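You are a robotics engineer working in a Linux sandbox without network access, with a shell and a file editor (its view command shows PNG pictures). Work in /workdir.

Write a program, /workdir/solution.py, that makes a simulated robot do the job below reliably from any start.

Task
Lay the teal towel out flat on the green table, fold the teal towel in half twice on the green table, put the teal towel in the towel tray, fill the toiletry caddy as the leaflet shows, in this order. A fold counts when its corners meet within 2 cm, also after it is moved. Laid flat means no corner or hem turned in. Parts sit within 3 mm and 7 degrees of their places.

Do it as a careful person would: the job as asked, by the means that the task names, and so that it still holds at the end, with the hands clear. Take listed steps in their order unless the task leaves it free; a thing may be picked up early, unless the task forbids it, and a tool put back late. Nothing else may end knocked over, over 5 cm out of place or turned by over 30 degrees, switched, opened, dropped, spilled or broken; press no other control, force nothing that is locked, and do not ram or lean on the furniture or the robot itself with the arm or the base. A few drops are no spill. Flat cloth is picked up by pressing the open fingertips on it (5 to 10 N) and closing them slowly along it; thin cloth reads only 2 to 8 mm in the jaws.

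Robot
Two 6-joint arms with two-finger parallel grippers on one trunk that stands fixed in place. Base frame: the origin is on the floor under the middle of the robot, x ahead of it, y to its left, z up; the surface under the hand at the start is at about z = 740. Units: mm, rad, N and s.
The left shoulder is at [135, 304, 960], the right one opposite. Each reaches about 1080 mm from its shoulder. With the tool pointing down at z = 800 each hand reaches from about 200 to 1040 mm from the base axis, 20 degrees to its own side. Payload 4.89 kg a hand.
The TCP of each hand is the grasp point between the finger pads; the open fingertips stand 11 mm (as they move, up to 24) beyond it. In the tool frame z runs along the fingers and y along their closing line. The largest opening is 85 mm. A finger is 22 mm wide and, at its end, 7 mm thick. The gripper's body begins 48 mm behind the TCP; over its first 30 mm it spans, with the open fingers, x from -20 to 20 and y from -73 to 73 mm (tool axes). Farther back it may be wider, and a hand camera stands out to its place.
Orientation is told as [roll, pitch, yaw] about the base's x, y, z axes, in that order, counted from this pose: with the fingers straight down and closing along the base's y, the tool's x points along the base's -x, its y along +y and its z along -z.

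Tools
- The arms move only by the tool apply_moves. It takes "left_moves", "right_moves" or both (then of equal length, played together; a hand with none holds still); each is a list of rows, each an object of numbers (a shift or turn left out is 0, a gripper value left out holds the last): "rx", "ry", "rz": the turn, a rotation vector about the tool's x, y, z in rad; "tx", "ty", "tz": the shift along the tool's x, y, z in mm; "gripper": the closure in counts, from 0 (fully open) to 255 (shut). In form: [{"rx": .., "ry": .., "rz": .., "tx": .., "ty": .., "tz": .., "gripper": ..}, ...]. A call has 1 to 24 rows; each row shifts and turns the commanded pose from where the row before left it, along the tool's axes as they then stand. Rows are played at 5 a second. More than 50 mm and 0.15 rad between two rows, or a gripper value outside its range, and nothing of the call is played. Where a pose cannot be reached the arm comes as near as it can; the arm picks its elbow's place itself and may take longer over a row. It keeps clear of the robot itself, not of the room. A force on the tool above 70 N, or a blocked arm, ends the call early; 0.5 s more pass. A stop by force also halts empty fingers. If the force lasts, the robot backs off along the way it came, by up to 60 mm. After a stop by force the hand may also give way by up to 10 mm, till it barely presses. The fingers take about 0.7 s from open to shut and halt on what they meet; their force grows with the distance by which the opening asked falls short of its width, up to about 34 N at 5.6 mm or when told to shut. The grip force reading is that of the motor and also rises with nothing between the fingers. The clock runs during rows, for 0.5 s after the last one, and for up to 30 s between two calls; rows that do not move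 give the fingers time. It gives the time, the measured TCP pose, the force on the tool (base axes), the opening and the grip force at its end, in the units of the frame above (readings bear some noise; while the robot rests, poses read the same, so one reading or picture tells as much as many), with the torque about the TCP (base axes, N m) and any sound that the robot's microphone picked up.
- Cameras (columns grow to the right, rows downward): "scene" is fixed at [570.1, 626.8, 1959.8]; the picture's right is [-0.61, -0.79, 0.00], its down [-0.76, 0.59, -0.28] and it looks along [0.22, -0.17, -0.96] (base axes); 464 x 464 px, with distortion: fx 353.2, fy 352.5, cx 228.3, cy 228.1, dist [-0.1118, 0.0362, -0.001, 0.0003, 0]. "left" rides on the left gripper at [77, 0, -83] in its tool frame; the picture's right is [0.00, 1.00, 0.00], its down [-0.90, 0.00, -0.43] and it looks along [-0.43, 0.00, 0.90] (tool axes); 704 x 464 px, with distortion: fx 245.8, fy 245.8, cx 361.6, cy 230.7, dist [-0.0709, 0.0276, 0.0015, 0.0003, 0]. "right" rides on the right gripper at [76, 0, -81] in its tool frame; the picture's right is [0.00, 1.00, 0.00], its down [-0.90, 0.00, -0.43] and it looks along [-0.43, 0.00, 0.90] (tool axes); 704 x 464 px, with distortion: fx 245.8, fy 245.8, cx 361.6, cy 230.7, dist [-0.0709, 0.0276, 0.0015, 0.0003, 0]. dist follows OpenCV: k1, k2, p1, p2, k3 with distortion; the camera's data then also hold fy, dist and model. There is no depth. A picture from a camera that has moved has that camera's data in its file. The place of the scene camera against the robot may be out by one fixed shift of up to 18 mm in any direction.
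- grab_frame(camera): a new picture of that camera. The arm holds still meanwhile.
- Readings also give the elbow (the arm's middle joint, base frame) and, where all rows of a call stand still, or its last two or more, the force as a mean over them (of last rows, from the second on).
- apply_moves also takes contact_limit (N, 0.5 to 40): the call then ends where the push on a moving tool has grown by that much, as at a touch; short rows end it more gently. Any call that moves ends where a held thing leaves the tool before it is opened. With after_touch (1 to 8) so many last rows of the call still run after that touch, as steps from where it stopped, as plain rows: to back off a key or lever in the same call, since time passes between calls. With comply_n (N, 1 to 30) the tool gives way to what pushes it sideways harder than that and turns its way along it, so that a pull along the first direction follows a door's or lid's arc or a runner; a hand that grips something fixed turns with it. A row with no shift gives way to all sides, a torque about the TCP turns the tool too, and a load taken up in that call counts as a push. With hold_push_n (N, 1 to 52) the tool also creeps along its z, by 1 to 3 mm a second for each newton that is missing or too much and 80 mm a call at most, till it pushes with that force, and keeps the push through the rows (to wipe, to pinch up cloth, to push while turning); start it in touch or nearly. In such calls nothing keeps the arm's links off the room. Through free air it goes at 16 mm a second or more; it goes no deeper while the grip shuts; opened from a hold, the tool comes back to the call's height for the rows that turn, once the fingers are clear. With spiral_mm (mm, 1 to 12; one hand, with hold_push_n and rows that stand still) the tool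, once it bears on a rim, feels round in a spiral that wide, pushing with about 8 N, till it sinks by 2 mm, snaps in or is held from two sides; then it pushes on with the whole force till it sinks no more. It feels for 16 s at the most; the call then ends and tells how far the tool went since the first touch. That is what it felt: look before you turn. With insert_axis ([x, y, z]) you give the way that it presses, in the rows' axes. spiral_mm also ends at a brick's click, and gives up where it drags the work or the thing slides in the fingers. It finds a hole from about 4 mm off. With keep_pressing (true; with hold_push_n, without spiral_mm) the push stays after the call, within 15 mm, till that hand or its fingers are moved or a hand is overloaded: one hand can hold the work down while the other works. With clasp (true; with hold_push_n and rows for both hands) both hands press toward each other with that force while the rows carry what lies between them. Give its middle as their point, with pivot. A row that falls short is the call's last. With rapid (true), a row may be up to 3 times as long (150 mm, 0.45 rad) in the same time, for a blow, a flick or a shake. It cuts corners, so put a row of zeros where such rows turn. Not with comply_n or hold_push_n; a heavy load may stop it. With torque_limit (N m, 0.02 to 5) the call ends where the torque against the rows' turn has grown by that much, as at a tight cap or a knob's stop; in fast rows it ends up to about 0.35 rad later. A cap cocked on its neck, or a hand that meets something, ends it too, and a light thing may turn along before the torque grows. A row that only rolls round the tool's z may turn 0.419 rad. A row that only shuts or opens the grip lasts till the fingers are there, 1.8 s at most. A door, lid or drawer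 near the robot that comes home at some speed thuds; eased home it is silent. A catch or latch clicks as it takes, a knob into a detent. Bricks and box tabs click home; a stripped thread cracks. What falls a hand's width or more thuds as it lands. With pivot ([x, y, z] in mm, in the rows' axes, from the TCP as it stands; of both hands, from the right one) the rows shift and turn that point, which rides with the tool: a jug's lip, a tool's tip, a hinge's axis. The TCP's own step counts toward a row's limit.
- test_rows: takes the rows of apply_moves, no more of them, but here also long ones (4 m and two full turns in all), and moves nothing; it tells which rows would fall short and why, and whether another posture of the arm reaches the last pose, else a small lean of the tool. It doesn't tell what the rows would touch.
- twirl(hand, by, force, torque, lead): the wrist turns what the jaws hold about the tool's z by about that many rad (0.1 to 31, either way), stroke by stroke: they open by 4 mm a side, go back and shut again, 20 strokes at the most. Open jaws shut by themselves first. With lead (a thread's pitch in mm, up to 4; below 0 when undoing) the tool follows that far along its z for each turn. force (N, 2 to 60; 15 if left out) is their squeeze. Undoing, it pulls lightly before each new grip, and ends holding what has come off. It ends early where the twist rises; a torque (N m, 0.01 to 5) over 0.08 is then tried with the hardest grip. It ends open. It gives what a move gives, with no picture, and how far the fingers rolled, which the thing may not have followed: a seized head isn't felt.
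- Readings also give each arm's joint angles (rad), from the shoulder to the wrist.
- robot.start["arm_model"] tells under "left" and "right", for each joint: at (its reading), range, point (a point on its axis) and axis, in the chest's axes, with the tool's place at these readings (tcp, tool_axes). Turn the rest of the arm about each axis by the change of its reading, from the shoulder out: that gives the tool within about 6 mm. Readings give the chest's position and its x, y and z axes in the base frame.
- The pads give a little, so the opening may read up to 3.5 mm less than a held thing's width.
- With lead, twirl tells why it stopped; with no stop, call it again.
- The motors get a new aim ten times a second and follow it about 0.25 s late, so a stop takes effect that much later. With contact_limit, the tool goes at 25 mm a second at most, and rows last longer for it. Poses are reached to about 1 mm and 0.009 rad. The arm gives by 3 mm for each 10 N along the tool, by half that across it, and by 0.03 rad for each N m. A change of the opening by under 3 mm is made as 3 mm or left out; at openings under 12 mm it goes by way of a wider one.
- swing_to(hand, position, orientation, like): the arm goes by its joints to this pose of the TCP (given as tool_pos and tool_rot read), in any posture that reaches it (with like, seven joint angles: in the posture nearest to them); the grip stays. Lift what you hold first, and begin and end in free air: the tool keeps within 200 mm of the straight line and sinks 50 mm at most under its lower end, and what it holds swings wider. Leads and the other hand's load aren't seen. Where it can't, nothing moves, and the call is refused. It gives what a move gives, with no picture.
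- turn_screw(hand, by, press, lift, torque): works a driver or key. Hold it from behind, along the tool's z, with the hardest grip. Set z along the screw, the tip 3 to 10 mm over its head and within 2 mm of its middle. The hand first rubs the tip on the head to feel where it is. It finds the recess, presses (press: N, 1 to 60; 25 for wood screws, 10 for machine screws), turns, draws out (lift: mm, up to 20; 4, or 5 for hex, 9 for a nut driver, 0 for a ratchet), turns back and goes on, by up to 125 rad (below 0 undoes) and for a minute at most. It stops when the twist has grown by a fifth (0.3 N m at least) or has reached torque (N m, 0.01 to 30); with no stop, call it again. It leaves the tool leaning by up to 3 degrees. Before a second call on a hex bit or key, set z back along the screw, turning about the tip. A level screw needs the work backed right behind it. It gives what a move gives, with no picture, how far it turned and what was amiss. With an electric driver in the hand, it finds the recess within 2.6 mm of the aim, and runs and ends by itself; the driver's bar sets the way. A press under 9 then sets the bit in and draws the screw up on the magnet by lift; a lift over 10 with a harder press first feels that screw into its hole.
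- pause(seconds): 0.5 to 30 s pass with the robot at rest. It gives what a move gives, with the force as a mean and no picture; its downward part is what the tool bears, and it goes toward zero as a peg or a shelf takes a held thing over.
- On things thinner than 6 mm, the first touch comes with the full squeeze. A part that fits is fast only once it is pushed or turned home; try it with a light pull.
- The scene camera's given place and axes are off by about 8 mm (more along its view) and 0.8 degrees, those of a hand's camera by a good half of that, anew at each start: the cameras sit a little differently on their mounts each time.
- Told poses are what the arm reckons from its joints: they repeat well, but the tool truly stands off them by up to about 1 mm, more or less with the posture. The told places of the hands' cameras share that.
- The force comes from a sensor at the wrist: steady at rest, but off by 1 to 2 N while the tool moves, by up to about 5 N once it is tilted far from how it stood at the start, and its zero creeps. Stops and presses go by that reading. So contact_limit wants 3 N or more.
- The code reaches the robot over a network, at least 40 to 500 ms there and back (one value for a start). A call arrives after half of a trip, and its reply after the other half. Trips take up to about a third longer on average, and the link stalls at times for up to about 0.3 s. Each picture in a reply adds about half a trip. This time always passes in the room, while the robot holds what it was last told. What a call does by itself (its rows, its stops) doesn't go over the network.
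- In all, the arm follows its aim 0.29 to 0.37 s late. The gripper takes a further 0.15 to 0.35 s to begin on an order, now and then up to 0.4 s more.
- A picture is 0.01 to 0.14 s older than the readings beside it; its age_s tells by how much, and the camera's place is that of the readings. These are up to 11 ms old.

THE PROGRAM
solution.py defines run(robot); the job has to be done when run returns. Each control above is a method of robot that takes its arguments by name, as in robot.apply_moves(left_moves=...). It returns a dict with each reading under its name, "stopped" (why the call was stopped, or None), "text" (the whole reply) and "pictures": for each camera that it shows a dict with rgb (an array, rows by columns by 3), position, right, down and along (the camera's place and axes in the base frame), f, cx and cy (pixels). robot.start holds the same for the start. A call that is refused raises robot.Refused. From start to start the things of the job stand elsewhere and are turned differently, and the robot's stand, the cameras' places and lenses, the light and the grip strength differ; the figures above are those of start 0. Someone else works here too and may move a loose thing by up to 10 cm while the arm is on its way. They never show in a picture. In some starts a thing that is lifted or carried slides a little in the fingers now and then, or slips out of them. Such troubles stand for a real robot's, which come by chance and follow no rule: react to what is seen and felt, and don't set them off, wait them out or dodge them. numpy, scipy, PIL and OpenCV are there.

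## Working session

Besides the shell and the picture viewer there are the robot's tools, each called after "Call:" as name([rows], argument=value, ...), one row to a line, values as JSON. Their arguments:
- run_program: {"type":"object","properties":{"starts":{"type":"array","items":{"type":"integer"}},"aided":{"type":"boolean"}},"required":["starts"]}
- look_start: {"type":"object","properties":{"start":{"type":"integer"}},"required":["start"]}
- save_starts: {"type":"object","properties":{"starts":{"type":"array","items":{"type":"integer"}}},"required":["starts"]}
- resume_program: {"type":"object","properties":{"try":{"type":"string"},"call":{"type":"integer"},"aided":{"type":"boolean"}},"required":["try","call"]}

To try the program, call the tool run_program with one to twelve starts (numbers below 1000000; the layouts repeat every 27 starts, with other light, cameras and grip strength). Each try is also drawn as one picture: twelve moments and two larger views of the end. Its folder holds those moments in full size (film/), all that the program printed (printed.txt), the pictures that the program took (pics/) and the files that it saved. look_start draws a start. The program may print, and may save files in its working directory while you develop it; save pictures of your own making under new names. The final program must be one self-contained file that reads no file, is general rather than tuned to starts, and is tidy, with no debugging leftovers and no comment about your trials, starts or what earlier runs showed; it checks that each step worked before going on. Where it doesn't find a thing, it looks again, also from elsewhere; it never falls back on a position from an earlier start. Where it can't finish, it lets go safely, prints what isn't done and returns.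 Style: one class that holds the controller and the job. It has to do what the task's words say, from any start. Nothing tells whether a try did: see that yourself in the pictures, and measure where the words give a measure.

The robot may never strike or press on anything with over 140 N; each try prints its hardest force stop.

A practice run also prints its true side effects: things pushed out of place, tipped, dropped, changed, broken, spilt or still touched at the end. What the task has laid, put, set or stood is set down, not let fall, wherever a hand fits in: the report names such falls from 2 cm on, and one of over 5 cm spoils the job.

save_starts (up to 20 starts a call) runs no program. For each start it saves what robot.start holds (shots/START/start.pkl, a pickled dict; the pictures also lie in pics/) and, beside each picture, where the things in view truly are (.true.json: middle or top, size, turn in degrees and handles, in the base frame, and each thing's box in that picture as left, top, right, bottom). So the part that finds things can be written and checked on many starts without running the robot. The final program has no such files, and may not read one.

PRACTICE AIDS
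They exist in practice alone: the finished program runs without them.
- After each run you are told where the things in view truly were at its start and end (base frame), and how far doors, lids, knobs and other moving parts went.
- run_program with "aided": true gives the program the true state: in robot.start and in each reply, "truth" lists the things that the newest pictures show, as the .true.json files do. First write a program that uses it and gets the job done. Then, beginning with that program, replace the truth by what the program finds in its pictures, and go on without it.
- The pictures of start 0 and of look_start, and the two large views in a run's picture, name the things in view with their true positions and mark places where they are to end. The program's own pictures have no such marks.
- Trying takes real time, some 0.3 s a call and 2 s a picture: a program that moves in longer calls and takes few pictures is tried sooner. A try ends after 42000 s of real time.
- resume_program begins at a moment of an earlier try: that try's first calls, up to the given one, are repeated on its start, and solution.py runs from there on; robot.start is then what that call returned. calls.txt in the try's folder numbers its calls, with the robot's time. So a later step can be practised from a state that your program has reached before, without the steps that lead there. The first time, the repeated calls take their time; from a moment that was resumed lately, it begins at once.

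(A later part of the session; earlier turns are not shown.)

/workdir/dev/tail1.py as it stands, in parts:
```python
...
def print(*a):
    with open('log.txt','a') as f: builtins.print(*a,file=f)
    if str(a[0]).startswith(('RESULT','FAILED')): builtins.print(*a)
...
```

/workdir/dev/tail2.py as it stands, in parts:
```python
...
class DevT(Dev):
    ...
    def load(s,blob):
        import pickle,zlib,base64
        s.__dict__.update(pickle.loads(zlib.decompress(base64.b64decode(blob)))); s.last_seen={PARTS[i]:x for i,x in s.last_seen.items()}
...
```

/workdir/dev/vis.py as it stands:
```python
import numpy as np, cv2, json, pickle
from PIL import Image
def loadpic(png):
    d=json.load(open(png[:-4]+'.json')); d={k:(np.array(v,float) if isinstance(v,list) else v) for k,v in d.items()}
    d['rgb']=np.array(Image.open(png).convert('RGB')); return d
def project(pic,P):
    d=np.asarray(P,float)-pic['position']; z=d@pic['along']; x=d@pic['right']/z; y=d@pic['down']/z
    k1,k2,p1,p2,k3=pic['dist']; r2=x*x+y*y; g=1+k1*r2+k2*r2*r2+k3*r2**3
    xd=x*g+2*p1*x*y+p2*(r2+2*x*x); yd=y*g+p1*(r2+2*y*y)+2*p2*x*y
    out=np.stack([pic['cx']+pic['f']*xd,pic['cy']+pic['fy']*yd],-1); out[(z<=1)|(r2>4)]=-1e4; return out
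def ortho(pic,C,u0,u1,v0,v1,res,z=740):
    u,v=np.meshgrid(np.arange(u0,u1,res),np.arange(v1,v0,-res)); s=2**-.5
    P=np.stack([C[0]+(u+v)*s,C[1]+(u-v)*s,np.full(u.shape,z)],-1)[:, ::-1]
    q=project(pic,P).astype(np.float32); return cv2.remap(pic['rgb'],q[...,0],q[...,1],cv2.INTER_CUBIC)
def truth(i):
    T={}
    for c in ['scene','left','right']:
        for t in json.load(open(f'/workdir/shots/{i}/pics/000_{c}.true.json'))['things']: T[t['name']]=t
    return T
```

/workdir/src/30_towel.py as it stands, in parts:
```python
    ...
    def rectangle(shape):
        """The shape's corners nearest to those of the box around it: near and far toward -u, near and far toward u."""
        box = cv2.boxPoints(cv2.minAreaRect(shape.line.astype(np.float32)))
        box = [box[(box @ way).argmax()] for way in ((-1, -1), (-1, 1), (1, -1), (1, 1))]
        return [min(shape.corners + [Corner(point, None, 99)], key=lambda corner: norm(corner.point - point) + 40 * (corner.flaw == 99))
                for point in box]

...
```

```bash
cd /workdir/runs; v(){ echo "=== $1"; grep -v "caddy\|force on the tool\|flatspot\|hardest" 030_start$1/log.txt | sed 's/ open [0-9.]*//; s/ top [0-9]*//' | cut -c1-140; }; v 12 | tail -45
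```

```text
#104 t267  preslide (-124,33,16) (-134,26,3) (163,31,3) (167,35,11)
#110 t285  slid (-126,-21,8) (-135,-21,-9) (163,-17,-8) (168,-17,2)
#114 t291 NEAR (-141,178) (-126,-21,8) (-135,-21,-9) (163,-17,-8) (168,-17,2)
      found [-131.6  182. ] f4
#121 t310 pinch r(-118,149,3) o10.4
#121 t310  side inset 20 l(-113,-4,10) o13.2 (-123,-18,21) (-134,-13,7) (158,-15,-6) (163,-14,3)
#122 t313  carry r(-89,150,66) l(-87,-1,69) | (-97,-16,82) (-107,-11,67) (158,-15,-6) (163,-14,3)
#123 t318  carry r(-116,-45,310) l(32,-45,291) | (38,-60,302) (26,-59,289) (42,-74,40) (40,-39,35)
#125 t325  carry r(-116,158,110) l(35,149,104) | (39,134,117) (29,134,103) (69,54,14) (64,59,7)
#126 t325 NEAR (54,48) (39,134,117) (28,134,103) (69,54,14) (64,59,7)
      found [68.1 54.8] f4
#126 t325   lower [68.1 54.8 -0.5]
#127 t329  carry r(-102,94,32) l(49,81,32) | (58,69,44) (47,66,31) (69,52,14) (64,57,7)
#131 t336  letgo (59,63,26) (64,50,15) (70,52,10) (64,58,5)
#136 t346 SEE (59,63,26) (64,50,15) (70,52,10) (64,58,5)
      area 0.243 box (150,211) room 60 (-138,53)f12 (-142,192)f7 (68,202)f12 (69,50)f9
#136 t346 fold2 True box(150,211) t346 (59,63,26) (64,50,15) (70,52,10) (64,58,5)
RESULT fold2 True box(150,211) t346 max 15 (6,-6,5) (-1,-8,10) (-5,5,21)
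#140 t351 tray [329.3 267.8] 27.5 (array([330.2, 267.2]), 28.000000000000057)
#140 t351  preslide (59,63,26) (64,50,15) (70,52,10) (64,58,5)
#146 t369  slid (62,-29,14) (65,-30,-11) (70,-28,-17) (64,-21,-21)
#150 t375 NEAR (69,-42) (62,-29,14) (65,-30,-11) (70,-28,-18) (64,-21,-21)
      found [ 66.3 -32.4] f11
#154 t389  carry l(-45,43,245) | (-12,28,260) (-23,37,250) (-23,50,245) (-9,44,214)
#155 t394  carry l(356,311,235) | (349,276,248) (354,289,239) (367,290,235) (426,204,14)
#157 t401  carry l(320,176,46) | (321,145,67) (322,155,54) (334,158,49) (416,171,12)
#163 t412 SEE (327,136,23) (320,127,15) (320,127,9) (416,171,12)
      area 0.230 box (175,205) room -71 (317,130)f5 (241,294)f17 (258,322)f21 (364,377)f25 (386,363)f24 (423,293)f7 (427,220)f22 (419,174)f1
#163 t412 fold2 False box(175,205) t412 (327,136,23) (320,127,15) (320,127,9) (416,171,12)
RESULT fold2 False box(175,205) t412 max 106 (96,44,3) (0,0,6) (7,8,14)
#167 t417 SEE (327,136,23) (320,127,15) (320,127,9) (416,171,12)
      area 0.246 box (178,205) room -49 (320,130)f5 (243,297)f15 (258,322)f19 (367,381)f5 (397,333)f10 (415,290)f18 (457,243)f13
#167 t417 fold2 False box(178,205) t417 (327,136,23) (320,127,15) (320,127,9) (416,171,12)
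RESULT fold2 False box(178,205) t417 max 106 (96,44,3) (0,0,6) (7,8,14)
#171 t423 SEE (327,136,23) (320,127,15) (320,127,9) (416,171,12)
      area 0.272 box (183,215) room -6 (334,128)f8 (258,299)f13 (311,335)f17 (322,345)f13 (391,379)f7 (469,235)f21 (445,165)f10
#175 t439 pinch l(389,264,29) o6.0
#178 t451  carry l(-170,79,591) | (-139,122,521) (-141,95,256) (-148,84,214) (-232,81,401)
#180 t459  carry l(221,297,168) | (254,351,113) (115,203,3) (11,171,3) (76,309,38)
#185 t475  carry l(-169,78,592) | (-205,36,515) (-198,46,260) (-227,69,217) (-121,65,397)
#187 t483  carry l(223,296,170) | (185,257,81) (53,136,20) (-18,180,6) (215,254,9)
#189 t486 tail (-20,180) f5 in 18 d 319
#190 t490  carry l(51,351,31) | (80,286,8) (60,133,15) (-20,170,6) (220,271,26)
#192 t494  letgo (80,284,8) (60,133,15) (-20,170,6) (222,271,25)
FAILED the towel does not lie folded in its tray
```

```bash
cd /workdir/runs; ls 030_start12 030_start12/pics | tail -40; tail -30 030_start12/calls.txt | cut -c1-200
```

```text
124_left.json
124_left.png
131_left.json
131_left.png
133_left.json
133_left.png
143_left.json
143_left.png
145_left.json
145_left.png
159_left.json
159_left.png
168_left.json
168_left.png
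170_left.json
170_left.png
172_left.json
172_left.png
174_left.json
174_left.png
183_left.json
183_left.png
185_left.json
185_left.png
198_left.json
198_left.png
200_left.json
200_left.png
202_left.json
202_left.png
204_left.json
204_left.png
206_left.json
206_left.png
208_left.json
208_left.png
221_right.json
221_right.png
229_right.json
229_right.png
163 412.2 s grab_frame
164 414.8 s apply_moves
165 415.1 s grab_frame
166 417.1 s apply_moves
167 417.4 s grab_frame
168 420.8 s apply_moves
169 421.0 s grab_frame
170 423.4 s apply_moves
171 423.7 s grab_frame
172 429.6 s apply_moves
173 431.4 s apply_moves
174 433.2 s apply_moves
175 439.2 s apply_moves
176 441.2 s apply_moves
177 446.8 s apply_moves
178 451.9 s apply_moves
179 457.6 s apply_moves
180 459.9 s apply_moves
181 462.6 s apply_moves
182 462.9 s grab_frame
183 466.0 s apply_moves
184 471.7 s apply_moves
185 475.9 s apply_moves
186 481.7 s apply_moves
187 483.9 s apply_moves
188 486.6 s apply_moves
189 486.9 s grab_frame
190 490.5 s apply_moves
191 492.2 s apply_moves
192 494.1 s apply_moves
```

```bash
cd /workdir/runs; v(){ echo "=== $1"; grep -v "caddy\|force on the tool\|flatspot\|hardest\|cal \|table\|parts" 030_start$1/log.txt | sed 's/ open [0-9.]*//; s/ top [0-9]*//' | cut -c1-140; }; v 2; v 9
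```

```text
=== 2
RESULT variant 0
#42 t77 SEE (78,302,3) (-57,243,2) (-119,279,9) (119,130,6)
      area 0.256 box (208,212) room 70 (-99,156)f18 (-120,284)f26 (-43,283)f25 (73,300)f22 (92,266)f21 (93,269)f24 (121,130)f4 (55,120)f14 (
#46 t94 pinch l(108,140,3) o6.0
#50 t107  carry l(-190,79,592) | (-186,86,340) (-199,90,101) (-144,57,216) (-190,76,599)
#52 t115  carry l(203,295,169) | (142,224,3) (-186,115,3) (8,190,3) (201,289,175)
#55 t122 tail (-188,115) f6 in 37 d 462
#59 t138 pinch r(-170,129,2) o6.0
#60 t140  carry r(-160,128,166) | (130,223,3) (-175,128,161) (8,159,3) (200,289,174)
#62 t149  carry r(-248,127,379) l(195,-37,380) | (53,0,193) (-260,127,370) (-113,66,156) (197,-36,387)
#63 t154  carry r(-160,360,56) l(282,199,55) | (83,83,10) (-171,357,47) (-93,121,3) (281,197,63)
#65 t158  letgo (81,87,10) (-171,357,47) (-94,121,3) (278,215,14)
#69 t164 NEAR (-107,125) (81,87,10) (-171,357,47) (-94,121,3) (278,215,14)
      found [-93.8 122.1] f3
#73 t180 pinch l(-87,141,3) o6.0
#74 t185  carry l(86,142,456) r(-139,139,459) | (-68,211,105) (-153,137,454) (101,142,455) (61,179,58)
#75 t188  carry r(-144,-85,424) l(82,-85,425) | (-45,-17,76) (-158,-81,419) (96,-86,421) (80,-54,31)
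#77 t195  carry r(-180,216,105) l(82,215,105) | (-84,-5,-86) (-173,210,92) (97,214,102) (43,-7,-132)
#78 t195   drape {'lead': -37.5, 'width': 258.8}
#79 t198  carry r(-176,377,13) l(81,413,11) | (-50,49,3) (-166,369,3) (95,414,11) (91,30,3)
#81 t201  letgo (-50,49,3) (-171,444,5) (92,438,5) (91,30,3)
#86 t209 SEE (-50,49,3) (-171,444,5) (92,438,5) (91,30,3)
      area 0.833 box (273,429) room 51 (-124,22)f7 (-183,455)f15 (92,441)f4 (87,29)f4
#90 t226 pinch l(76,42,3) o5.6
#93 t236  carry l(-193,82,590) | (-205,146,320) (-154,89,84) (-307,58,217) (-194,81,588)
#95 t243  carry l(203,297,171) | (84,269,7) (-126,121,3) (-115,181,6) (202,297,168)
#97 t247 tail (-125,119) f7 in 14 d 410
#98 t250  carry l(50,351,29) | (84,268,3) (-126,121,3) (-115,180,7) (49,350,27)
#100 t253  letgo (84,268,3) (-126,121,3) (-115,180,7) (44,352,21)
#105 t261 SEE (84,268,3) (-126,121,3) (-115,180,7) (44,352,21)
      area 0.384 box (179,376) room 21 (-50,58)f21 (-74,60)f15 (-124,120)f10 (-108,184)f14 (64,365)f13 (151,364)f4 (147,264)f18
#109 t277 pinch l(-107,124,6) o4.3
    #111 stopped in row 9 (left hand): the held thing left the tool; the comman | stopped in row 9 (left hand): the held thing left the tool
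#111 t281  carry l(-16,178,341) OFF(193,56,-249) | (74,261,3) (-75,35,4) (-134,158,6) (52,345,22)
the towel slipped from the fingers
#119 t291 SEE (74,261,3) (-75,35,4) (-134,158,6) (52,345,22)
      area 0.368 box (168,375) room 20 (-128,155)f26 (67,357)f10 (154,332)f4 (-24,103)f56 (-78,34)f6
#123 t305 pinch l(-78,56,6) o5.2
#126 t314  carry l(-193,79,590) | (-227,11,226) (-194,79,584) (-140,111,312) (-201,157,100)
#128 t322  carry l(202,294,168) | (-7,117,3) (204,295,161) (87,250,3) (-180,168,9)
#133 t336  carry l(-192,80,590) | (-136,89,223) (-189,79,584) (-279,81,318) (-208,-1,102)
#135 t344  carry l(201,294,168) | (10,171,3) (205,294,163) (55,287,3) (-141,36,3)
#137 t347 tail (-144,33) f8 in 55 d 463
#141 t361 pinch r(-134,47,3) o5.6
#142 t363  carry r(-123,47,166) | (2,152,3) (204,294,163) (49,283,3) (-124,46,166)
#143 t369  carry r(-248,124,379) l(197,-37,380) | (-95,78,157) (195,-40,375) (53,53,152) (-249,123,378)
#144 t373  carry r(-162,360,55) l(284,196,54) | (-62,128,3) (285,194,48) (66,82,3) (-161,359,55)
#146 t376  letgo (-62,128,3) (289,240,25) (67,83,3) (-161,359,55)
#150 t383 NEAR (-107,125) (-62,128,3) (289,240,25) (67,83,3) (-161,359,54)
      found [-62.  128.1] f3
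#154 t395 pinch l(-59,147,4) o4.1
#155 t400  carry l(85,143,455) OFF(4,0,-5) r(-141,139,459) | (100,141,453) (104,179,66) (-35,167,91) (-141,138,459)
#156 t403  carry r(-144,-84,425) l(82,-86,425) | (95,-87,420) (109,-84,33) (-64,27,65) (-143,-86,424)
#158 t410  carry r(-184,217,107) l(81,215,105) | (94,213,100) (76,-10,-133) (-220,-8,-100) (-177,215,104)
#159 t410   drape {'lead': -14.5, 'width': 263.3}
#160 t414  carry r(-181,400,12) l(82,414,14) | (96,414,13) (98,32,7) (-200,47,3) (-174,399,10)
#162 t417  letgo (97,445,13) (98,32,7) (-200,47,3) (-165,449,4)
#167 t425 SEE (97,445,13) (98,32,7) (-200,47,3) (-165,449,4)
      area 0.979 box (299,421) room 21 (-203,49)f7 (-179,457)f12 (100,450)f4 (97,33)f4
#169 t429 NEAR (97,33) (97,445,13) (98,32,7) (-200,47,3) (-165,449,4)
      found [97.5 33.6] f4
#173 t440 pinch r(-185,59,3) o4.1 l(83,44,4) o4.1
#174 t443  carry r(-186,68,275) l(82,54,276) | (96,241,12) (83,53,289) (-198,69,272) (-196,259,3)
#175 t445  carry r(-186,-85,426) l(82,-85,424) | (83,-54,39) (84,-87,437) (-196,-83,421) (-211,-85,40)
#176 t450  carry r(-186,215,105) l(81,215,104) | (92,-1,-125) (82,214,117) (-197,214,102) (-203,-8,-131)
#177 t450   drape {'lead': -6.7, 'width': 267.8}
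#178 t453  carry r(-186,407,12) l(81,413,12) | (99,32,3) (79,406,22) (-196,404,8) (-200,31,3)
#180 t456  letgo (99,32,3) (94,446,5) (-197,443,12) (-200,31,3)
#185 t463 SEE (99,32,3) (94,446,5) (-197,443,12) (-200,31,3)
      area 1.025 box (301,422) room 19 (-203,33)f6 (-202,451)f9 (97,448)f4 (97,32)f5
RESULT flat t463
#185 t463   foldspot [-197.   14.    0.]
#187 t466 NEAR (97,32) (99,32,3) (94,446,5) (-197,443,12) (-200,31,3)
      found [99.  32.6] f4
#191 t481 pinch r(-186,44,3) o6.0 l(82,43,4) o6.0
#192 t484  carry r(-186,53,275) l(83,52,276) | (99,50,273) (91,249,4) (-198,242,10) (-193,53,274)
#193 t486  carry r(-186,-85,425) l(81,-85,424) | (97,-88,421) (90,-61,33) (-203,-54,44) (-192,-84,423)
#194 t491  carry r(-186,217,106) l(85,215,106) | (102,213,103) (97,7,-128) (-195,7,-124) (-193,215,105)
#195 t491   drape {'lead': 1.3, 'width': 267.5}
#196 t495  carry r(-186,230,165) l(82,229,165) | (99,226,162) (97,30,7) (-199,31,3) (-193,228,164)
#197 t495 NEAR (98,14) (99,226,162) (97,30,7) (-199,31,3) (-193,228,164)
      found [93.8 29.5] f3
#197 t495   lower [93.8 29.5 -0.1]
#198 t499  carry r(-186,59,23) l(81,59,24) | (97,56,20) (97,30,7) (-199,31,3) (-193,59,22)
#200 t502  letgo (97,35,10) (96,29,5) (-199,31,3) (-195,32,9)
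FAILED the towel does not lie folded in its tray
=== 9
RESULT variant 0
#42 t86 SEE (70,301,3) (-65,242,2) (-126,280,9) (111,129,6)
      area 0.256 box (208,211) room 73 (-50,166)f18 (-107,155)f19 (-124,278)f34 (-50,284)f25 (62,300)f23 (65,307)f22 (88,242)f26 (82,280)f27
#46 t104 pinch l(99,141,4) o5.5
#50 t118  carry l(-199,82,591) | (-230,-10,336) (-157,120,95) (-182,157,207) (-202,84,591)
#52 t126  carry l(194,298,171) | (154,181,8) (-110,175,6) (-30,213,3) (191,300,170)
#55 t134 tail (-146,108) f7 in 39 d 425
#59 t144 pinch r(-129,121,7) o6.4
#60 t146  carry r(-119,120,165) | (169,173,3) (-101,141,127) (-72,143,3) (191,300,171)
#62 t156  carry r(-257,125,379) l(151,-24,380) | (47,9,178) (-212,118,351) (-178,97,222) (149,-27,380)
#63 t161  carry r(-170,360,56) l(238,211,55) | (74,90,6) (-129,342,31) (-133,220,3) (236,207,54)
#65 t164  letgo (69,93,5) (-132,344,31) (-144,221,3) (230,276,9)
#69 t171 NEAR (-116,125) (69,93,5) (-132,344,31) (-144,221,3) (230,276,9)
a corner of the towel is not where it should be
#76 t192  letgo (-113,142,8) (-62,362,9) (-96,361,3) (14,167,4)
#81 t201 SEE (-113,142,8) (-62,362,9) (-96,361,3) (14,167,4)
      area 0.333 box (196,302) room 76 (-119,140)f17 (-142,165)f16 (-158,358)f10 (-75,447)f6 (61,159)f9
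#85 t219 pinch l(43,173,6) o6.7
#89 t233  carry l(-201,82,590) | (-284,25,400) (-139,62,126) (-209,43,197) (-215,91,579)
#91 t241  carry l(192,296,168) | (74,334,13) (-105,85,4) (-94,115,12) (175,299,144)
#96 t258  carry l(-201,80,590) | (-159,131,391) (-273,75,126) (-226,117,197) (-198,88,556)
#98 t266  carry l(192,297,170) | (158,249,3) (-194,189,22) (-34,234,3) (195,292,147)
#103 t279  carry l(-202,80,589) | (-142,71,389) (-207,149,123) (-153,96,196) (-193,80,556)
#105 t287  carry l(194,297,170) | (159,258,6) (-171,202,20) (-7,215,3) (199,307,141)
the towel's lowest corner did not come to lie open
#116 t319  letgo (-43,225,45) (-13,192,3) (-33,107,7) (6,442,3)
#120 t324 SEE (-43,225,45) (-13,192,3) (-33,107,7) (6,442,3)
      area 0.297 box (151,339) room 103 (-109,124)f7 (-122,271)f25 (-122,279)f20 (7,448)f10 (34,190)f13 (-36,107)f5
#124 t339 pinch l(-49,132,5) o0.0
the fingers did not catch the towel
#132 t350 SEE (-47,222,49) (-16,196,2) (-49,117,4) (11,430,3)
      area 0.278 box (152,317) room 103 (-119,144)f9 (-123,262)f19 (13,434)f10 (32,193)f16 (-53,118)f9
#137 t366 pinch l(-57,134,7) o0.0
the fingers did not catch the towel
#145 t378 SEE (-50,220,51) (-18,199,2) (-55,121,4) (15,425,3)
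      area 0.275 box (156,308) room 100 (-55,122)f5 (-125,152)f9 (-120,158)f27 (-124,283)f17 (16,428)f8 (31,194)f18
#149 t390 pinch l(-62,143,8) o0.0
the fingers did not catch the towel
#157 t402 SEE (-54,221,56) (-18,203,2) (-66,130,5) (15,423,3)
      area 0.269 box (159,300) room 100 (-134,169)f10 (-123,193)f26 (16,427)f7 (28,198)f18 (-67,130)f5
#161 t417 pinch l(-72,159,15) o6.1
#164 t426  carry l(-200,80,590) | (-199,137,218) (-165,132,297) (-222,35,492) (-246,-27,327)
#166 t434  carry l(193,296,169) | (-47,238,5) (41,265,3) (137,235,103) (126,96,5)
#171 t450  carry l(-201,81,590) | (-242,29,207) (-267,24,306) (-168,118,490) (-148,167,322)
#173 t458  carry l(193,293,168) | (-77,125,29) (-2,192,26) (225,332,70) (89,303,3)
#178 t471  carry l(-203,80,588) | (-265,119,180) (-251,85,292) (-150,64,491) (-153,13,322)
#180 t479  carry l(193,299,171) | (-117,194,3) (-14,217,30) (244,315,73) (126,267,2)
#182 t482 tail (-118,194) f8 in 36 d 371
#183 t486  carry l(51,350,29) | (-119,196,3) (-18,223,34) (148,348,40) (126,267,2)
#185 t488  letgo (-119,196,3) (-17,222,34) (151,348,38) (126,267,2)
FAILED the towel does not lie folded in its tray
```

```bash
cd /workdir/runs; v(){ echo "=== $1"; grep -v "caddy\|force on the tool\|flatspot\|hardest\|cal \|table\|parts\|letgo\|drape" 030_start$1/log.txt | sed 's/ open [0-9.]*//; s/ top [0-9]*//; s/^#[0-9]* t[0-9]* //' | cut -c1-120; }; v 0; v 7
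```

```text
=== 0
RESULT variant 0
SEE (69,301,3) (-65,242,2) (-128,278,9) (110,129,6)
      area 0.253 box (209,211) room 105 (-43,158)f9 (-106,156)f17 (-124,279)f36 (-51,283)f25 (50,306)f22 (67,295)f31 (67
pinch l(100,140,3) o5.5
 carry l(-203,79,588) | (-188,152,348) (-224,69,95) (-172,47,213) (-206,83,598)
 carry l(192,299,170) | (136,243,3) (-192,103,3) (-5,195,3) (187,301,179)
tail (-193,103) f5 in 38 d 463
pinch r(-216,129,143) o34.7
the fingers did not catch the towel
SEE (-102,270,3) (-66,85,3) (-38,179,3) (-119,435,7)
      area 0.441 box (221,345) room 58 (-82,60)f7 (-120,439)f4 (-1,396)f10 (40,243)f15
pinch l(-85,83,6) o4.4
 carry l(-203,80,589) | (-227,74,257) (-216,87,555) (-170,198,356) (-172,105,137)
 carry l(193,293,168) | (100,99,3) (164,291,145) (136,362,3) (-99,153,4)
 carry l(-203,81,588) | (-144,97,260) (-182,74,555) (-255,1,344) (-223,42,135)
 carry l(191,295,171) | (7,185,3) (214,293,140) (163,208,3) (-128,176,42)
 carry l(-201,79,589) | (-147,58,255) (-194,59,557) (-261,88,338) (-229,83,137)
 carry l(189,294,175) OFF(-4,-2,5) | (54,213,3) (199,282,139) (20,203,12) (-128,131,11)
the towel's lowest corner did not come to lie open
SEE (-89,152,16) (-115,401,6) (-131,261,3) (-81,235,3)
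      area 0.257 box (194,259) room 82 (-139,146)f17 (-151,163)f17 (-130,248)f21 (-108,317)f22 (-124,333)f23 (-116,405)f
pinch l(-99,381,3) o6.0
 carry l(-201,80,589) | (-168,56,220) (-207,75,580) (-246,47,343) (-253,69,110)
 carry l(194,295,170) | (-5,182,3) (189,291,160) (190,238,3) (-170,109,19)
tail (-171,107) f7 in 46 d 445
pinch r(-157,120,7) o5.5
 carry r(-147,120,164) | (-5,172,6) (189,291,161) (184,232,3) (-156,123,172)
 carry r(-256,125,379) l(170,-31,380) | (-126,56,161) (174,-36,368) (33,-92,234) (-267,130,384)
 carry r(-170,360,55) l(258,204,55) | (-91,124,5) (265,200,44) (86,68,3) (-183,361,59)
NEAR (-116,125) (-93,125,5) (256,226,64) (82,68,3) (-183,361,59)
      found [-93.1 125.8] f4
pinch l(-88,145,4) o6.0
 carry l(77,141,456) r(-149,139,460) | (94,140,452) (87,166,64) (-18,144,104) (-161,143,463)
 carry r(-166,-79,423) OFF(-6,-14,-2) l(74,-85,426) | (90,-89,422) (87,-34,37) (-23,-13,82) (-174,-70,422)
 carry r(-172,215,104) l(72,216,104) | (87,214,99) (43,-8,-130) (-60,-12,-82) (-181,217,112)
 carry r(-172,404,15) F6 l(71,431,13) F6 | (87,430,10) (83,46,3) (-33,81,3) (-181,405,24)
SEE (77,466,7) (84,48,3) (-32,82,3) (-194,439,7)
      area 0.812 box (274,422) room 58 (-116,40)f8 (-195,455)f18 (77,470)f4 (84,48)f6
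pinch l(65,68,4) o5.3
    #161 stopped in row 3 (left hand): the held thing left the tool; the comman | stopped in row 3 (left hand): the held
 carry l(-202,81,589) | (82,457,7) (86,47,3) (-31,81,3) (-192,436,7)
the towel slipped from the fingers
SEE (82,457,7) (86,47,3) (-31,81,3) (-192,436,7)
      area 0.811 box (277,420) room 58 (-116,43)f8 (-193,454)f19 (84,461)f5 (86,47)f5
pinch l(74,60,3) o3.9
 carry l(-200,81,590) | (-125,77,214) (-200,79,589) (-292,82,336) (-165,73,98)
 carry l(194,295,171) | (1,148,3) (195,293,170) (174,270,3) (-146,104,6)
tail (-175,147) f9 in -8 d 432
pinch r(-143,143,9) o6.4
 carry r(-132,143,165) | (-67,159,4) (194,293,170) (157,278,3) (-150,106,143)
 carry r(-257,124,379) l(160,-26,380) | (-153,72,234) (156,-29,379) (26,7,145) (-281,100,335)
 carry r(-169,359,55) l(244,209,56) | (-106,190,3) (242,206,54) (40,57,3) (-197,323,25)
NEAR (-116,125) (-113,189,3) (245,243,36) (41,60,3) (-199,327,25)
      found [-114.9  195. ] f13
pinch l(-107,213,6) o6.0
 carry l(17,140,457) r(-149,139,459) | (42,135,453) (43,152,68) (-178,96,66) (-180,111,424)
 carry r(-159,-62,424) OFF(-30,-63,-1) l(72,-84,424) | (59,-85,417) (61,-109,27) (-204,-93,26) (-190,-78,378)
 carry r(-157,214,105) F6 l(74,217,104) F6 | (61,215,96) (52,-6,-135) (-230,2,-129) (-190,175,104)
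 carry r(-156,396,14) F6 l(72,431,14) F6 | (59,429,4) (103,47,3) (-190,7,3) (-172,369,46)
SEE (41,456,8) (103,47,3) (-190,7,3) (-239,417,9)
      area 1.023 box (301,421) room -1 (-191,7)f7 (-243,418)f7 (41,460)f5 (106,45)f7
RESULT flat t564
  foldspot [-218.   14.    0.]
NEAR (106,45) (41,456,8) (103,47,3) (-190,7,3) (-239,417,9)
      found [104.3  47.8] f5
pinch r(-172,18,8) o5.3 l(88,53,6) o2.8
 carry r(-174,28,274) OFF(1,2,-6) l(88,61,275) | (85,256,8) (100,60,270) (-182,30,266) (-204,231,6)
 carry r(-205,-85,425) l(61,-85,426) | (84,-53,40) (72,-88,420) (-210,-83,415) (-205,-34,28)
 carry r(-205,214,106) l(63,214,103) | (71,-5,-139) (74,213,98) (-213,215,102) (-217,4,-139)
 carry r(-205,223,164) l(62,229,165) | (78,29,3) (72,227,160) (-213,224,159) (-215,22,3)
NEAR (77,14) (78,29,3) (72,227,160) (-213,224,159) (-215,22,3)
      found [77.  29.5] f4
  lower [77.  29.5  0.4]
 carry r(-203,57,24) l(65,58,25) | (78,29,3) (76,56,20) (-211,59,19) (-215,22,3)
FAILED the towel does not lie folded in its tray
=== 7
RESULT variant 1
SEE (80,302,3) (-55,244,2) (-117,281,9) (120,130,6)
      area 0.257 box (209,211) room 111 (32,100)f17 (-98,154)f20 (-118,287)f29 (-43,283)f26 (61,309)f21 (83,288)f31 (73,
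pinch l(108,140,4) o5.9
 carry l(-203,82,590) | (-121,105,339) (-190,71,88) (-239,66,198) (-202,83,589)
 carry l(186,297,167) | (87,242,4) (-176,79,5) (-16,67,5) (187,298,167)
 carry l(-205,81,589) | (-284,66,338) (-219,78,81) (-171,96,197) (-205,79,588)
 carry l(188,296,172) | (88,279,3) (-166,114,6) (-27,188,3) (189,294,170)
tail (-159,70) f8 in 52 d 449
pinch r(-327,181,151) o0.0
the fingers did not catch the towel
SEE (-52,266,3) (-50,87,3) (-20,174,3) (-62,387,35)
      area 0.439 box (210,353) room 87 (-83,33)f14 (-75,403)f18 (38,365)f8
pinch l(-75,55,12) o7.6
    #84 stopped in row 4 (left hand): the held thing left the tool; the comman | stopped in row 4 (left hand): the held 
 carry l(-204,81,589) | (-51,266,3) (-54,77,3) (-22,171,3) (-65,383,34)
the towel slipped from the fingers
SEE (-51,266,3) (-54,77,3) (-22,171,3) (-65,383,34)
      area 0.438 box (205,358) room 91 (-64,396)f10 (40,364)f9
pinch l(21,343,8) o3.1
 carry l(-204,79,589) | (-204,102,432) (-212,38,174) (-178,62,201) (-235,123,514)
 carry l(189,296,169) | (234,330,10) (-80,72,5) (-14,166,3) (168,360,100)
    #104 stopped in row 5 (left hand): the arm was blocked (arm near the other  | stops so far: 1 | stopped in row 5 (le
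    #106 None | stops so far: 1
    #107 None | stops so far: 1
    #108 None | stops so far: 1
 carry l(-203,81,590) | (-280,100,441) (-233,145,169) (-249,106,193) (-171,23,520)
    #109 None | stops so far: 1
    #110 None | stops so far: 1
 carry l(190,293,169) | (91,286,30) (-123,212,20) (-65,166,4) (203,222,108)
    #111 None | stops so far: 1
    #113 None | stops so far: 1
    #114 None | stops so far: 1
    #115 None | stops so far: 1
 carry l(-204,80,589) | (-224,149,435) (-160,134,167) (-204,132,190) (-227,17,523)
    #116 None | stops so far: 1
    #117 None | stops so far: 1
 carry l(189,293,172) | (136,355,30) (-70,195,7) (-78,213,11) (154,234,108)
    #118 None | stops so far: 1
    #120 None | stops so far: 1
the towel's lowest corner did not come to lie open
    #121 None | stops so far: 1
    #122 None | stops so far: 1
    #123 None | stops so far: 1
    #124 None | stops so far: 1
    #125 None | stops so far: 1
    #126 None | stops so far: 1
    #127 None | stops so far: 1
    #128 None | stops so far: 1
    #129 None | stops so far: 1
    #130 None | stops so far: 1
    #132 None | stops so far: 1
SEE (-10,363,3) (0,157,3) (0,214,3) (-108,322,5)
      area 0.301 box (160,321) room 117 (-112,321)f15 (-59,381)f5588 (-19,398)f25 (33,320)f5 (79,128)f9
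    #134 None | stops so far: 1
    #135 None | stops so far: 1
    #136 None | stops so far: 1
    #138 None | stops so far: 1
pinch l(63,131,6) o7.3
    #139 None | stops so far: 1
    #140 None | stops so far: 1
    #141 None | stops so far: 1
 carry l(-204,83,591) | (-198,68,311) (-177,76,524) (-162,40,320) (-249,99,171)
    #142 None | stops so far: 1
    #143 None | stops so far: 1
 carry l(188,297,169) | (83,286,4) (206,289,101) (122,178,3) (-138,167,8)
    #144 stopped in row 5 (left hand): the arm was blocked (arm near the other  | stops so far: 2 | stopped in row 5 (le
    #146 None | stops so far: 2
    #147 None | stops so far: 2
    #148 None | stops so far: 2
 carry l(-204,79,590) | (-196,68,313) (-236,88,523) (-265,96,317) (-169,38,172)
    #149 None | stops so far: 2
    #150 None | stops so far: 2
 carry l(190,294,170) | (36,212,8) (141,302,111) (-1,275,3) (-67,111,3)
    #151 None | stops so far: 2
    #153 None | stops so far: 2
    #154 None | stops so far: 2
    #155 None | stops so far: 2
 carry l(-203,81,591) | (-227,60,317) (-215,106,524) (-217,122,315) (-226,33,171)
    #156 None | stops so far: 2
    #157 None | stops so far: 2
 carry l(188,295,167) | (-27,251,3) (170,340,111) (79,298,3) (-83,114,7)
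    #158 None | stops so far: 2
    #160 None | stops so far: 2
the towel's lowest corner did not come to lie open
    #161 None | stops so far: 2
    #162 None | stops so far: 2
    #163 None | stops so far: 2
    #164 None | stops so far: 2
    #165 None | stops so far: 2
    #166 None | stops so far: 2
    #167 None | stops so far: 2
    #168 None | stops so far: 2
    #169 None | stops so far: 2
    #171 None | stops so far: 2
SEE (43,217,3) (-101,319,37) (-136,209,3) (-13,147,3)
      area 0.369 box (221,290) room 57 (-171,234)f11 (-134,323)f30 (-142,334)f3632 (29,210)f18 (5,133)f9
    #173 None | stops so far: 2
    #174 None | stops so far: 2
    #175 None | stops so far: 2
    #177 None | stops so far: 2
pinch l(-15,141,4) o8.4
    #178 None | stops so far: 2
    #179 None | stops so far: 2
    #180 None | stops so far: 2
 carry l(-204,80,590) | (-267,74,368) (-209,89,125) (-129,100,233) (-207,85,595)
    #181 None | stops so far: 2
    #182 None | stops so far: 2
 carry l(189,296,169) | (88,313,4) (-137,176,8) (34,166,3) (186,301,174)
    #183 stopped in row 5 (left hand): the arm was blocked (arm near the other  | stops so far: 3 | stopped in row 5 (le
    #185 None | stops so far: 3
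    #186 None | stops so far: 3
    #187 None | stops so far: 3
 carry l(-204,79,590) | (-137,66,361) (-198,62,123) (-288,64,233) (-200,72,591)
    #188 None | stops so far: 3
    #189 None | stops so far: 3
 carry l(190,298,170) | (164,215,3) (-29,134,5) (-68,155,28) (194,290,171)
    #190 None | stops so far: 3
    #192 None | stops so far: 3
    #193 None | stops so far: 3
    #194 None | stops so far: 3
 carry l(-203,80,591) | (-263,16,364) (-207,85,126) (-230,118,225) (-208,72,590)
    #195 None | stops so far: 3
    #196 None | stops so far: 3
 carry l(191,296,170) | (153,150,3) (-136,158,11) (-14,246,3) (186,287,168)
    #197 None | stops so far: 3
    #199 None | stops so far: 3
the towel's lowest corner did not come to lie open
    #200 None | stops so far: 3
    #201 None | stops so far: 3
    #202 None | stops so far: 3
    #203 None | stops so far: 3
    #204 None | stops so far: 3
    #205 None | stops so far: 3
    #206 None | stops so far: 3
    #207 None | stops so far: 3
    #208 None | stops so far: 3
    #210 None | stops so far: 3
SEE (13,359,3) (-57,115,4) (-111,213,3) (-29,420,15)
      area 0.237 box (130,338) room 84 (-82,36)f25 (-5,380)f24 (14,367)f25 (-60,41)f20
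    #212 None | stops so far: 3
    #213 None | stops so far: 3
    #215 None | stops so far: 3
pinch l(-69,67,11) o6.7
    #216 None | stops so far: 3
    #217 None | stops so far: 3
    #218 None | stops so far: 3
 carry l(-205,79,589) | (-302,95,304) (-185,55,517) (-182,81,341) (-319,29,202)
    #219 None | stops so far: 3
    #220 None | stops so far: 3
 carry l(189,298,171) | (69,325,3) (220,280,101) (149,270,3) (-98,115,22)
    #221 stopped in row 5 (left hand): the arm was blocked (arm near the other  | stops so far: 4 | stopped in row 5 (le
    #223 None | stops so far: 4
    #224 None | stops so far: 4
    #225 None | stops so far: 4
 carry l(-204,82,590) | (-145,59,298) (-262,89,531) (-228,63,336) (-181,72,180)
    #226 None | stops so far: 4
    #227 None | stops so far: 4
 carry l(187,298,169) | (73,153,3) (135,311,107) (58,230,10) (-49,149,3)
    #228 None | stops so far: 4
    #230 None | stops so far: 4
    #231 None | stops so far: 4
    #232 None | stops so far: 4
 carry l(-206,81,588) | (-172,11,303) (-228,124,524) (-200,72,328) (-216,48,177)
    #233 None | stops so far: 4
    #234 None | stops so far: 4
 carry l(188,294,167) | (59,144,8) (169,343,109) (119,305,4) (-78,149,7)
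    #235 None | stops so far: 4
    #237 None | stops so far: 4
the towel's lowest corner did not come to lie open
    #238 None | stops so far: 4
    #239 None | stops so far: 4
    #240 None | stops so far: 4
    #241 None | stops so far: 4
    #242 None | stops so far: 4
    #243 None | stops so far: 4
    #244 None | stops so far: 4
    #245 None | stops so far: 4
    #246 None | stops so far: 4
FAILED the towel does not lie folded in its tray
```

```bash
cd /workdir; cat dev/lane.py | head -40; ls shots | wc -l; python3 - <<'E'
import json,glob
f=glob.glob('shots/0/pics/*scene*.true.json')[0]
d=json.load(open(f))
for t in (d if isinstance(d,list) else d.get('things',d)): print({k:v for k,v in t.items() if k not in('box',)})
E
```

```text
import sys; sys.path.insert(0,'dev')
from vis import *
import math
for i in range(14):
    T=truth(i); C=np.array(T['green table']['top'][:2]); U=np.array([1,1])/2**.5; V=np.array([1,-1])/2**.5
    uv=lambda p:np.array([(np.array(p[:2])-C)@U,(np.array(p[:2])-C)@V+415])
    def poly(t,sz):
        a=math.radians(t['yaw']); c=np.array(t['centre'][:2]); R=np.array([[math.cos(a),-math.sin(a)],[math.sin(a),math.cos(a)]])
        return np.array([uv(c+R@(np.array(s)*sz/2)) for s in ((1,1),(1,-1),(-1,-1),(-1,1))])
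    if i==-1: print({k:{a:b for a,b in v.items() if a!='box'} for k,v in T.items() if k in('towel tray','towel tray inside','teal towel')}); print(list(T))
    t=T['towel tray inside']; t['centre']=t['top']; P=poly(t,np.array(t['size'][:2])+12); c=T['toiletry caddy']; Q=poly(c,np.array(c['size'][:2]))
    print(i,'R',uv([60,-420]).round(),'tray min',P[P[:,0].argsort()[:2]].round().tolist(),'caddy max',Q[Q[:,0].argmax()].round(), 'A',[np.r_[uv(k),k[2]].round().tolist() for k in T['teal towel']['own_corners']][3])
47
{'name': 'teal towel', 'centre': [816.0, 455.0, 764.0], 'corners': [[929.0, 456.0, 743.0], [836.0, 606.0, 746.0], [707.0, 436.0, 759.0], [774.0, 332.0, 749.0]], 'top_z': 808.0, 'own_corners': [[929.0, 456.0, 743.0], [792.0, 402.0, 742.0], [774.0, 332.0, 749.0], [836.0, 606.0, 746.0]], 'lies_open': 0.26}
{'name': 'green table', 'top': [958.0, 315.0, 740.0], 'size': [1280.0, 830.0], 'yaw': -135.0}
{'name': 'towel tray inside', 'top': [1087.0, 709.0, 746.0], 'size': [228.0, 288.0], 'yaw': -140.0}
{'name': 'toiletry caddy', 'centre': [656.0, 150.0, 759.0], 'size': [200.0, 122.0, 20.0], 'yaw': -135.0, 'tilt': 0, 'foot_top_z': [749.0, 769.0]}
{'name': 'shampoo bottle', 'centre': [634.0, 284.0, 787.0], 'size': [30.0, 30.0, 77.0], 'yaw': -135.0, 'tilt': 0, 'foot_top_z': [749.0, 826.0]}
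{'name': 'conditioner bottle', 'centre': [497.0, 162.0, 787.0], 'size': [30.0, 30.0, 77.0], 'yaw': -158.0, 'tilt': 0, 'foot_top_z': [749.0, 826.0]}
{'name': 'shower gel bottle', 'centre': [578.0, 228.0, 787.0], 'size': [30.0, 30.0, 77.0], 'yaw': -135.0, 'tilt': 0, 'foot_top_z': [749.0, 826.0]}
{'name': 'body lotion bottle', 'centre': [460.0, 209.0, 787.0], 'size': [30.0, 30.0, 77.0], 'yaw': -175.0, 'tilt': 0, 'foot_top_z': [749.0, 826.0]}
{'name': 'soap dish', 'centre': [585.0, 333.0, 759.0], 'size': [58.0, 46.0, 20.0], 'yaw': -135.0, 'tilt': 0, 'foot_top_z': [749.0, 769.0]}
{'name': 'lavender soap', 'centre': [535.0, 383.0, 758.0], 'size': [44.0, 32.0, 19.0], 'yaw': -135.0, 'tilt': 0, 'foot_top_z': [749.0, 768.0]}
{'name': 'cotton bud pot', 'centre': [533.0, 260.0, 774.0], 'size': [40.0, 40.0, 50.0], 'yaw': -112.0, 'tilt': 0, 'foot_top_z': [749.0, 799.0]}
{'name': 'pot lid', 'centre': [456.0, 320.0, 757.0], 'size': [42.0, 42.0, 17.0], 'yaw': -138.0, 'tilt': 0, 'foot_top_z': [749.0, 766.0]}
{'name': 'lip balm tin', 'centre': [400.0, 268.0, 760.0], 'size': [34.0, 34.0, 23.0], 'yaw': -82.0, 'tilt': 0, 'foot_top_z': [749.0, 772.0]}
{'name': 'toiletries board', 'centre': [580.0, 226.0, 744.0], 'size': [220.0, 345.0, 9.0], 'yaw': -135.0, 'tilt': 0, 'foot_top_z': [740.0, 749.0]}
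```

```bash
cd /workdir; cat > dev/lay2.py <<'E'
import sys; sys.path.insert(0,'dev')
from vis import *
import math, cv2
S=.36; W,H=int(1000*S),int(640*S)
out=np.full((H*7,W*4,3),255,np.uint8)
for i in range(27):
    T=truth(i); g=T['green table']; C=np.array(g['top'][:2]); 
    a=math.radians(g['yaw']+180); U=np.array([math.cos(a),math.sin(a)]); V=np.array([U[1],-U[0]])
    uv=lambda p:np.array([(np.array(p[:2])-C)@U,(np.array(p[:2])-C)@V+415])
    im=np.full((H,W,3),235,np.uint8); px=lambda q:(np.c_[(np.atleast_2d(q)[:,0]+520)*S,H-1-(np.atleast_2d(q)[:,1]+20)*S]).astype(np.int32)
    def poly(t,sz):
        a=math.radians(t['yaw']); c=np.array(t.get('centre',t.get('top'))[:2]); R=np.array([[math.cos(a),-math.sin(a)],[math.sin(a),math.cos(a)]])
        return np.array([uv(c+R@(np.array(s)*sz/2)) for s in ((1,1),(1,-1),(-1,-1),(-1,1))])
    for u in range(-400,500,100): cv2.line(im,tuple(px([u,0])[0].tolist()),tuple(px([u,600])[0].tolist()),(200,200,200) if u else (120,120,120))
    for v in range(0,601,100): cv2.line(im,tuple(px([-520,v])[0].tolist()),tuple(px([480,v])[0].tolist()),(200,200,200))
    for n,t in sorted(T.items(),key=lambda x:x[1].get('foot_top_z',[0,0])[1]):
        if n in('green table','teal towel'): continue
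        if 'size' not in t: print(i,n,t); continue
        h=t.get('foot_top_z',[0,760])[1]-740
        cv2.fillPoly(im,[px(poly(t,np.array(t['size'][:2])))],(0,0,255) if h>55 else (0,140,255) if h>12 else (150,200,220))
        if 'bottle' not in n and not any(k in n for k in('soap','pot','lip','toilet','tray')): print(i,n,uv(t['centre']).round(),t['size'])
    cv2.putText(im,'%d R%s'%(i,uv([60,-420]).round().astype(int).tolist()),(150,20),0,.45,(0,0,0))
    out[(i//4)*H:(i//4+1)*H,(i%4)*W:(i%4+1)*W]=im; cv2.rectangle(out,((i%4)*W,(i//4)*H),((i%4+1)*W,(i//4+1)*H),(0,0,0))
cv2.imwrite('pics/lay2.png',out)
E
python3 dev/lay2.py
```

```text
(no output)
```

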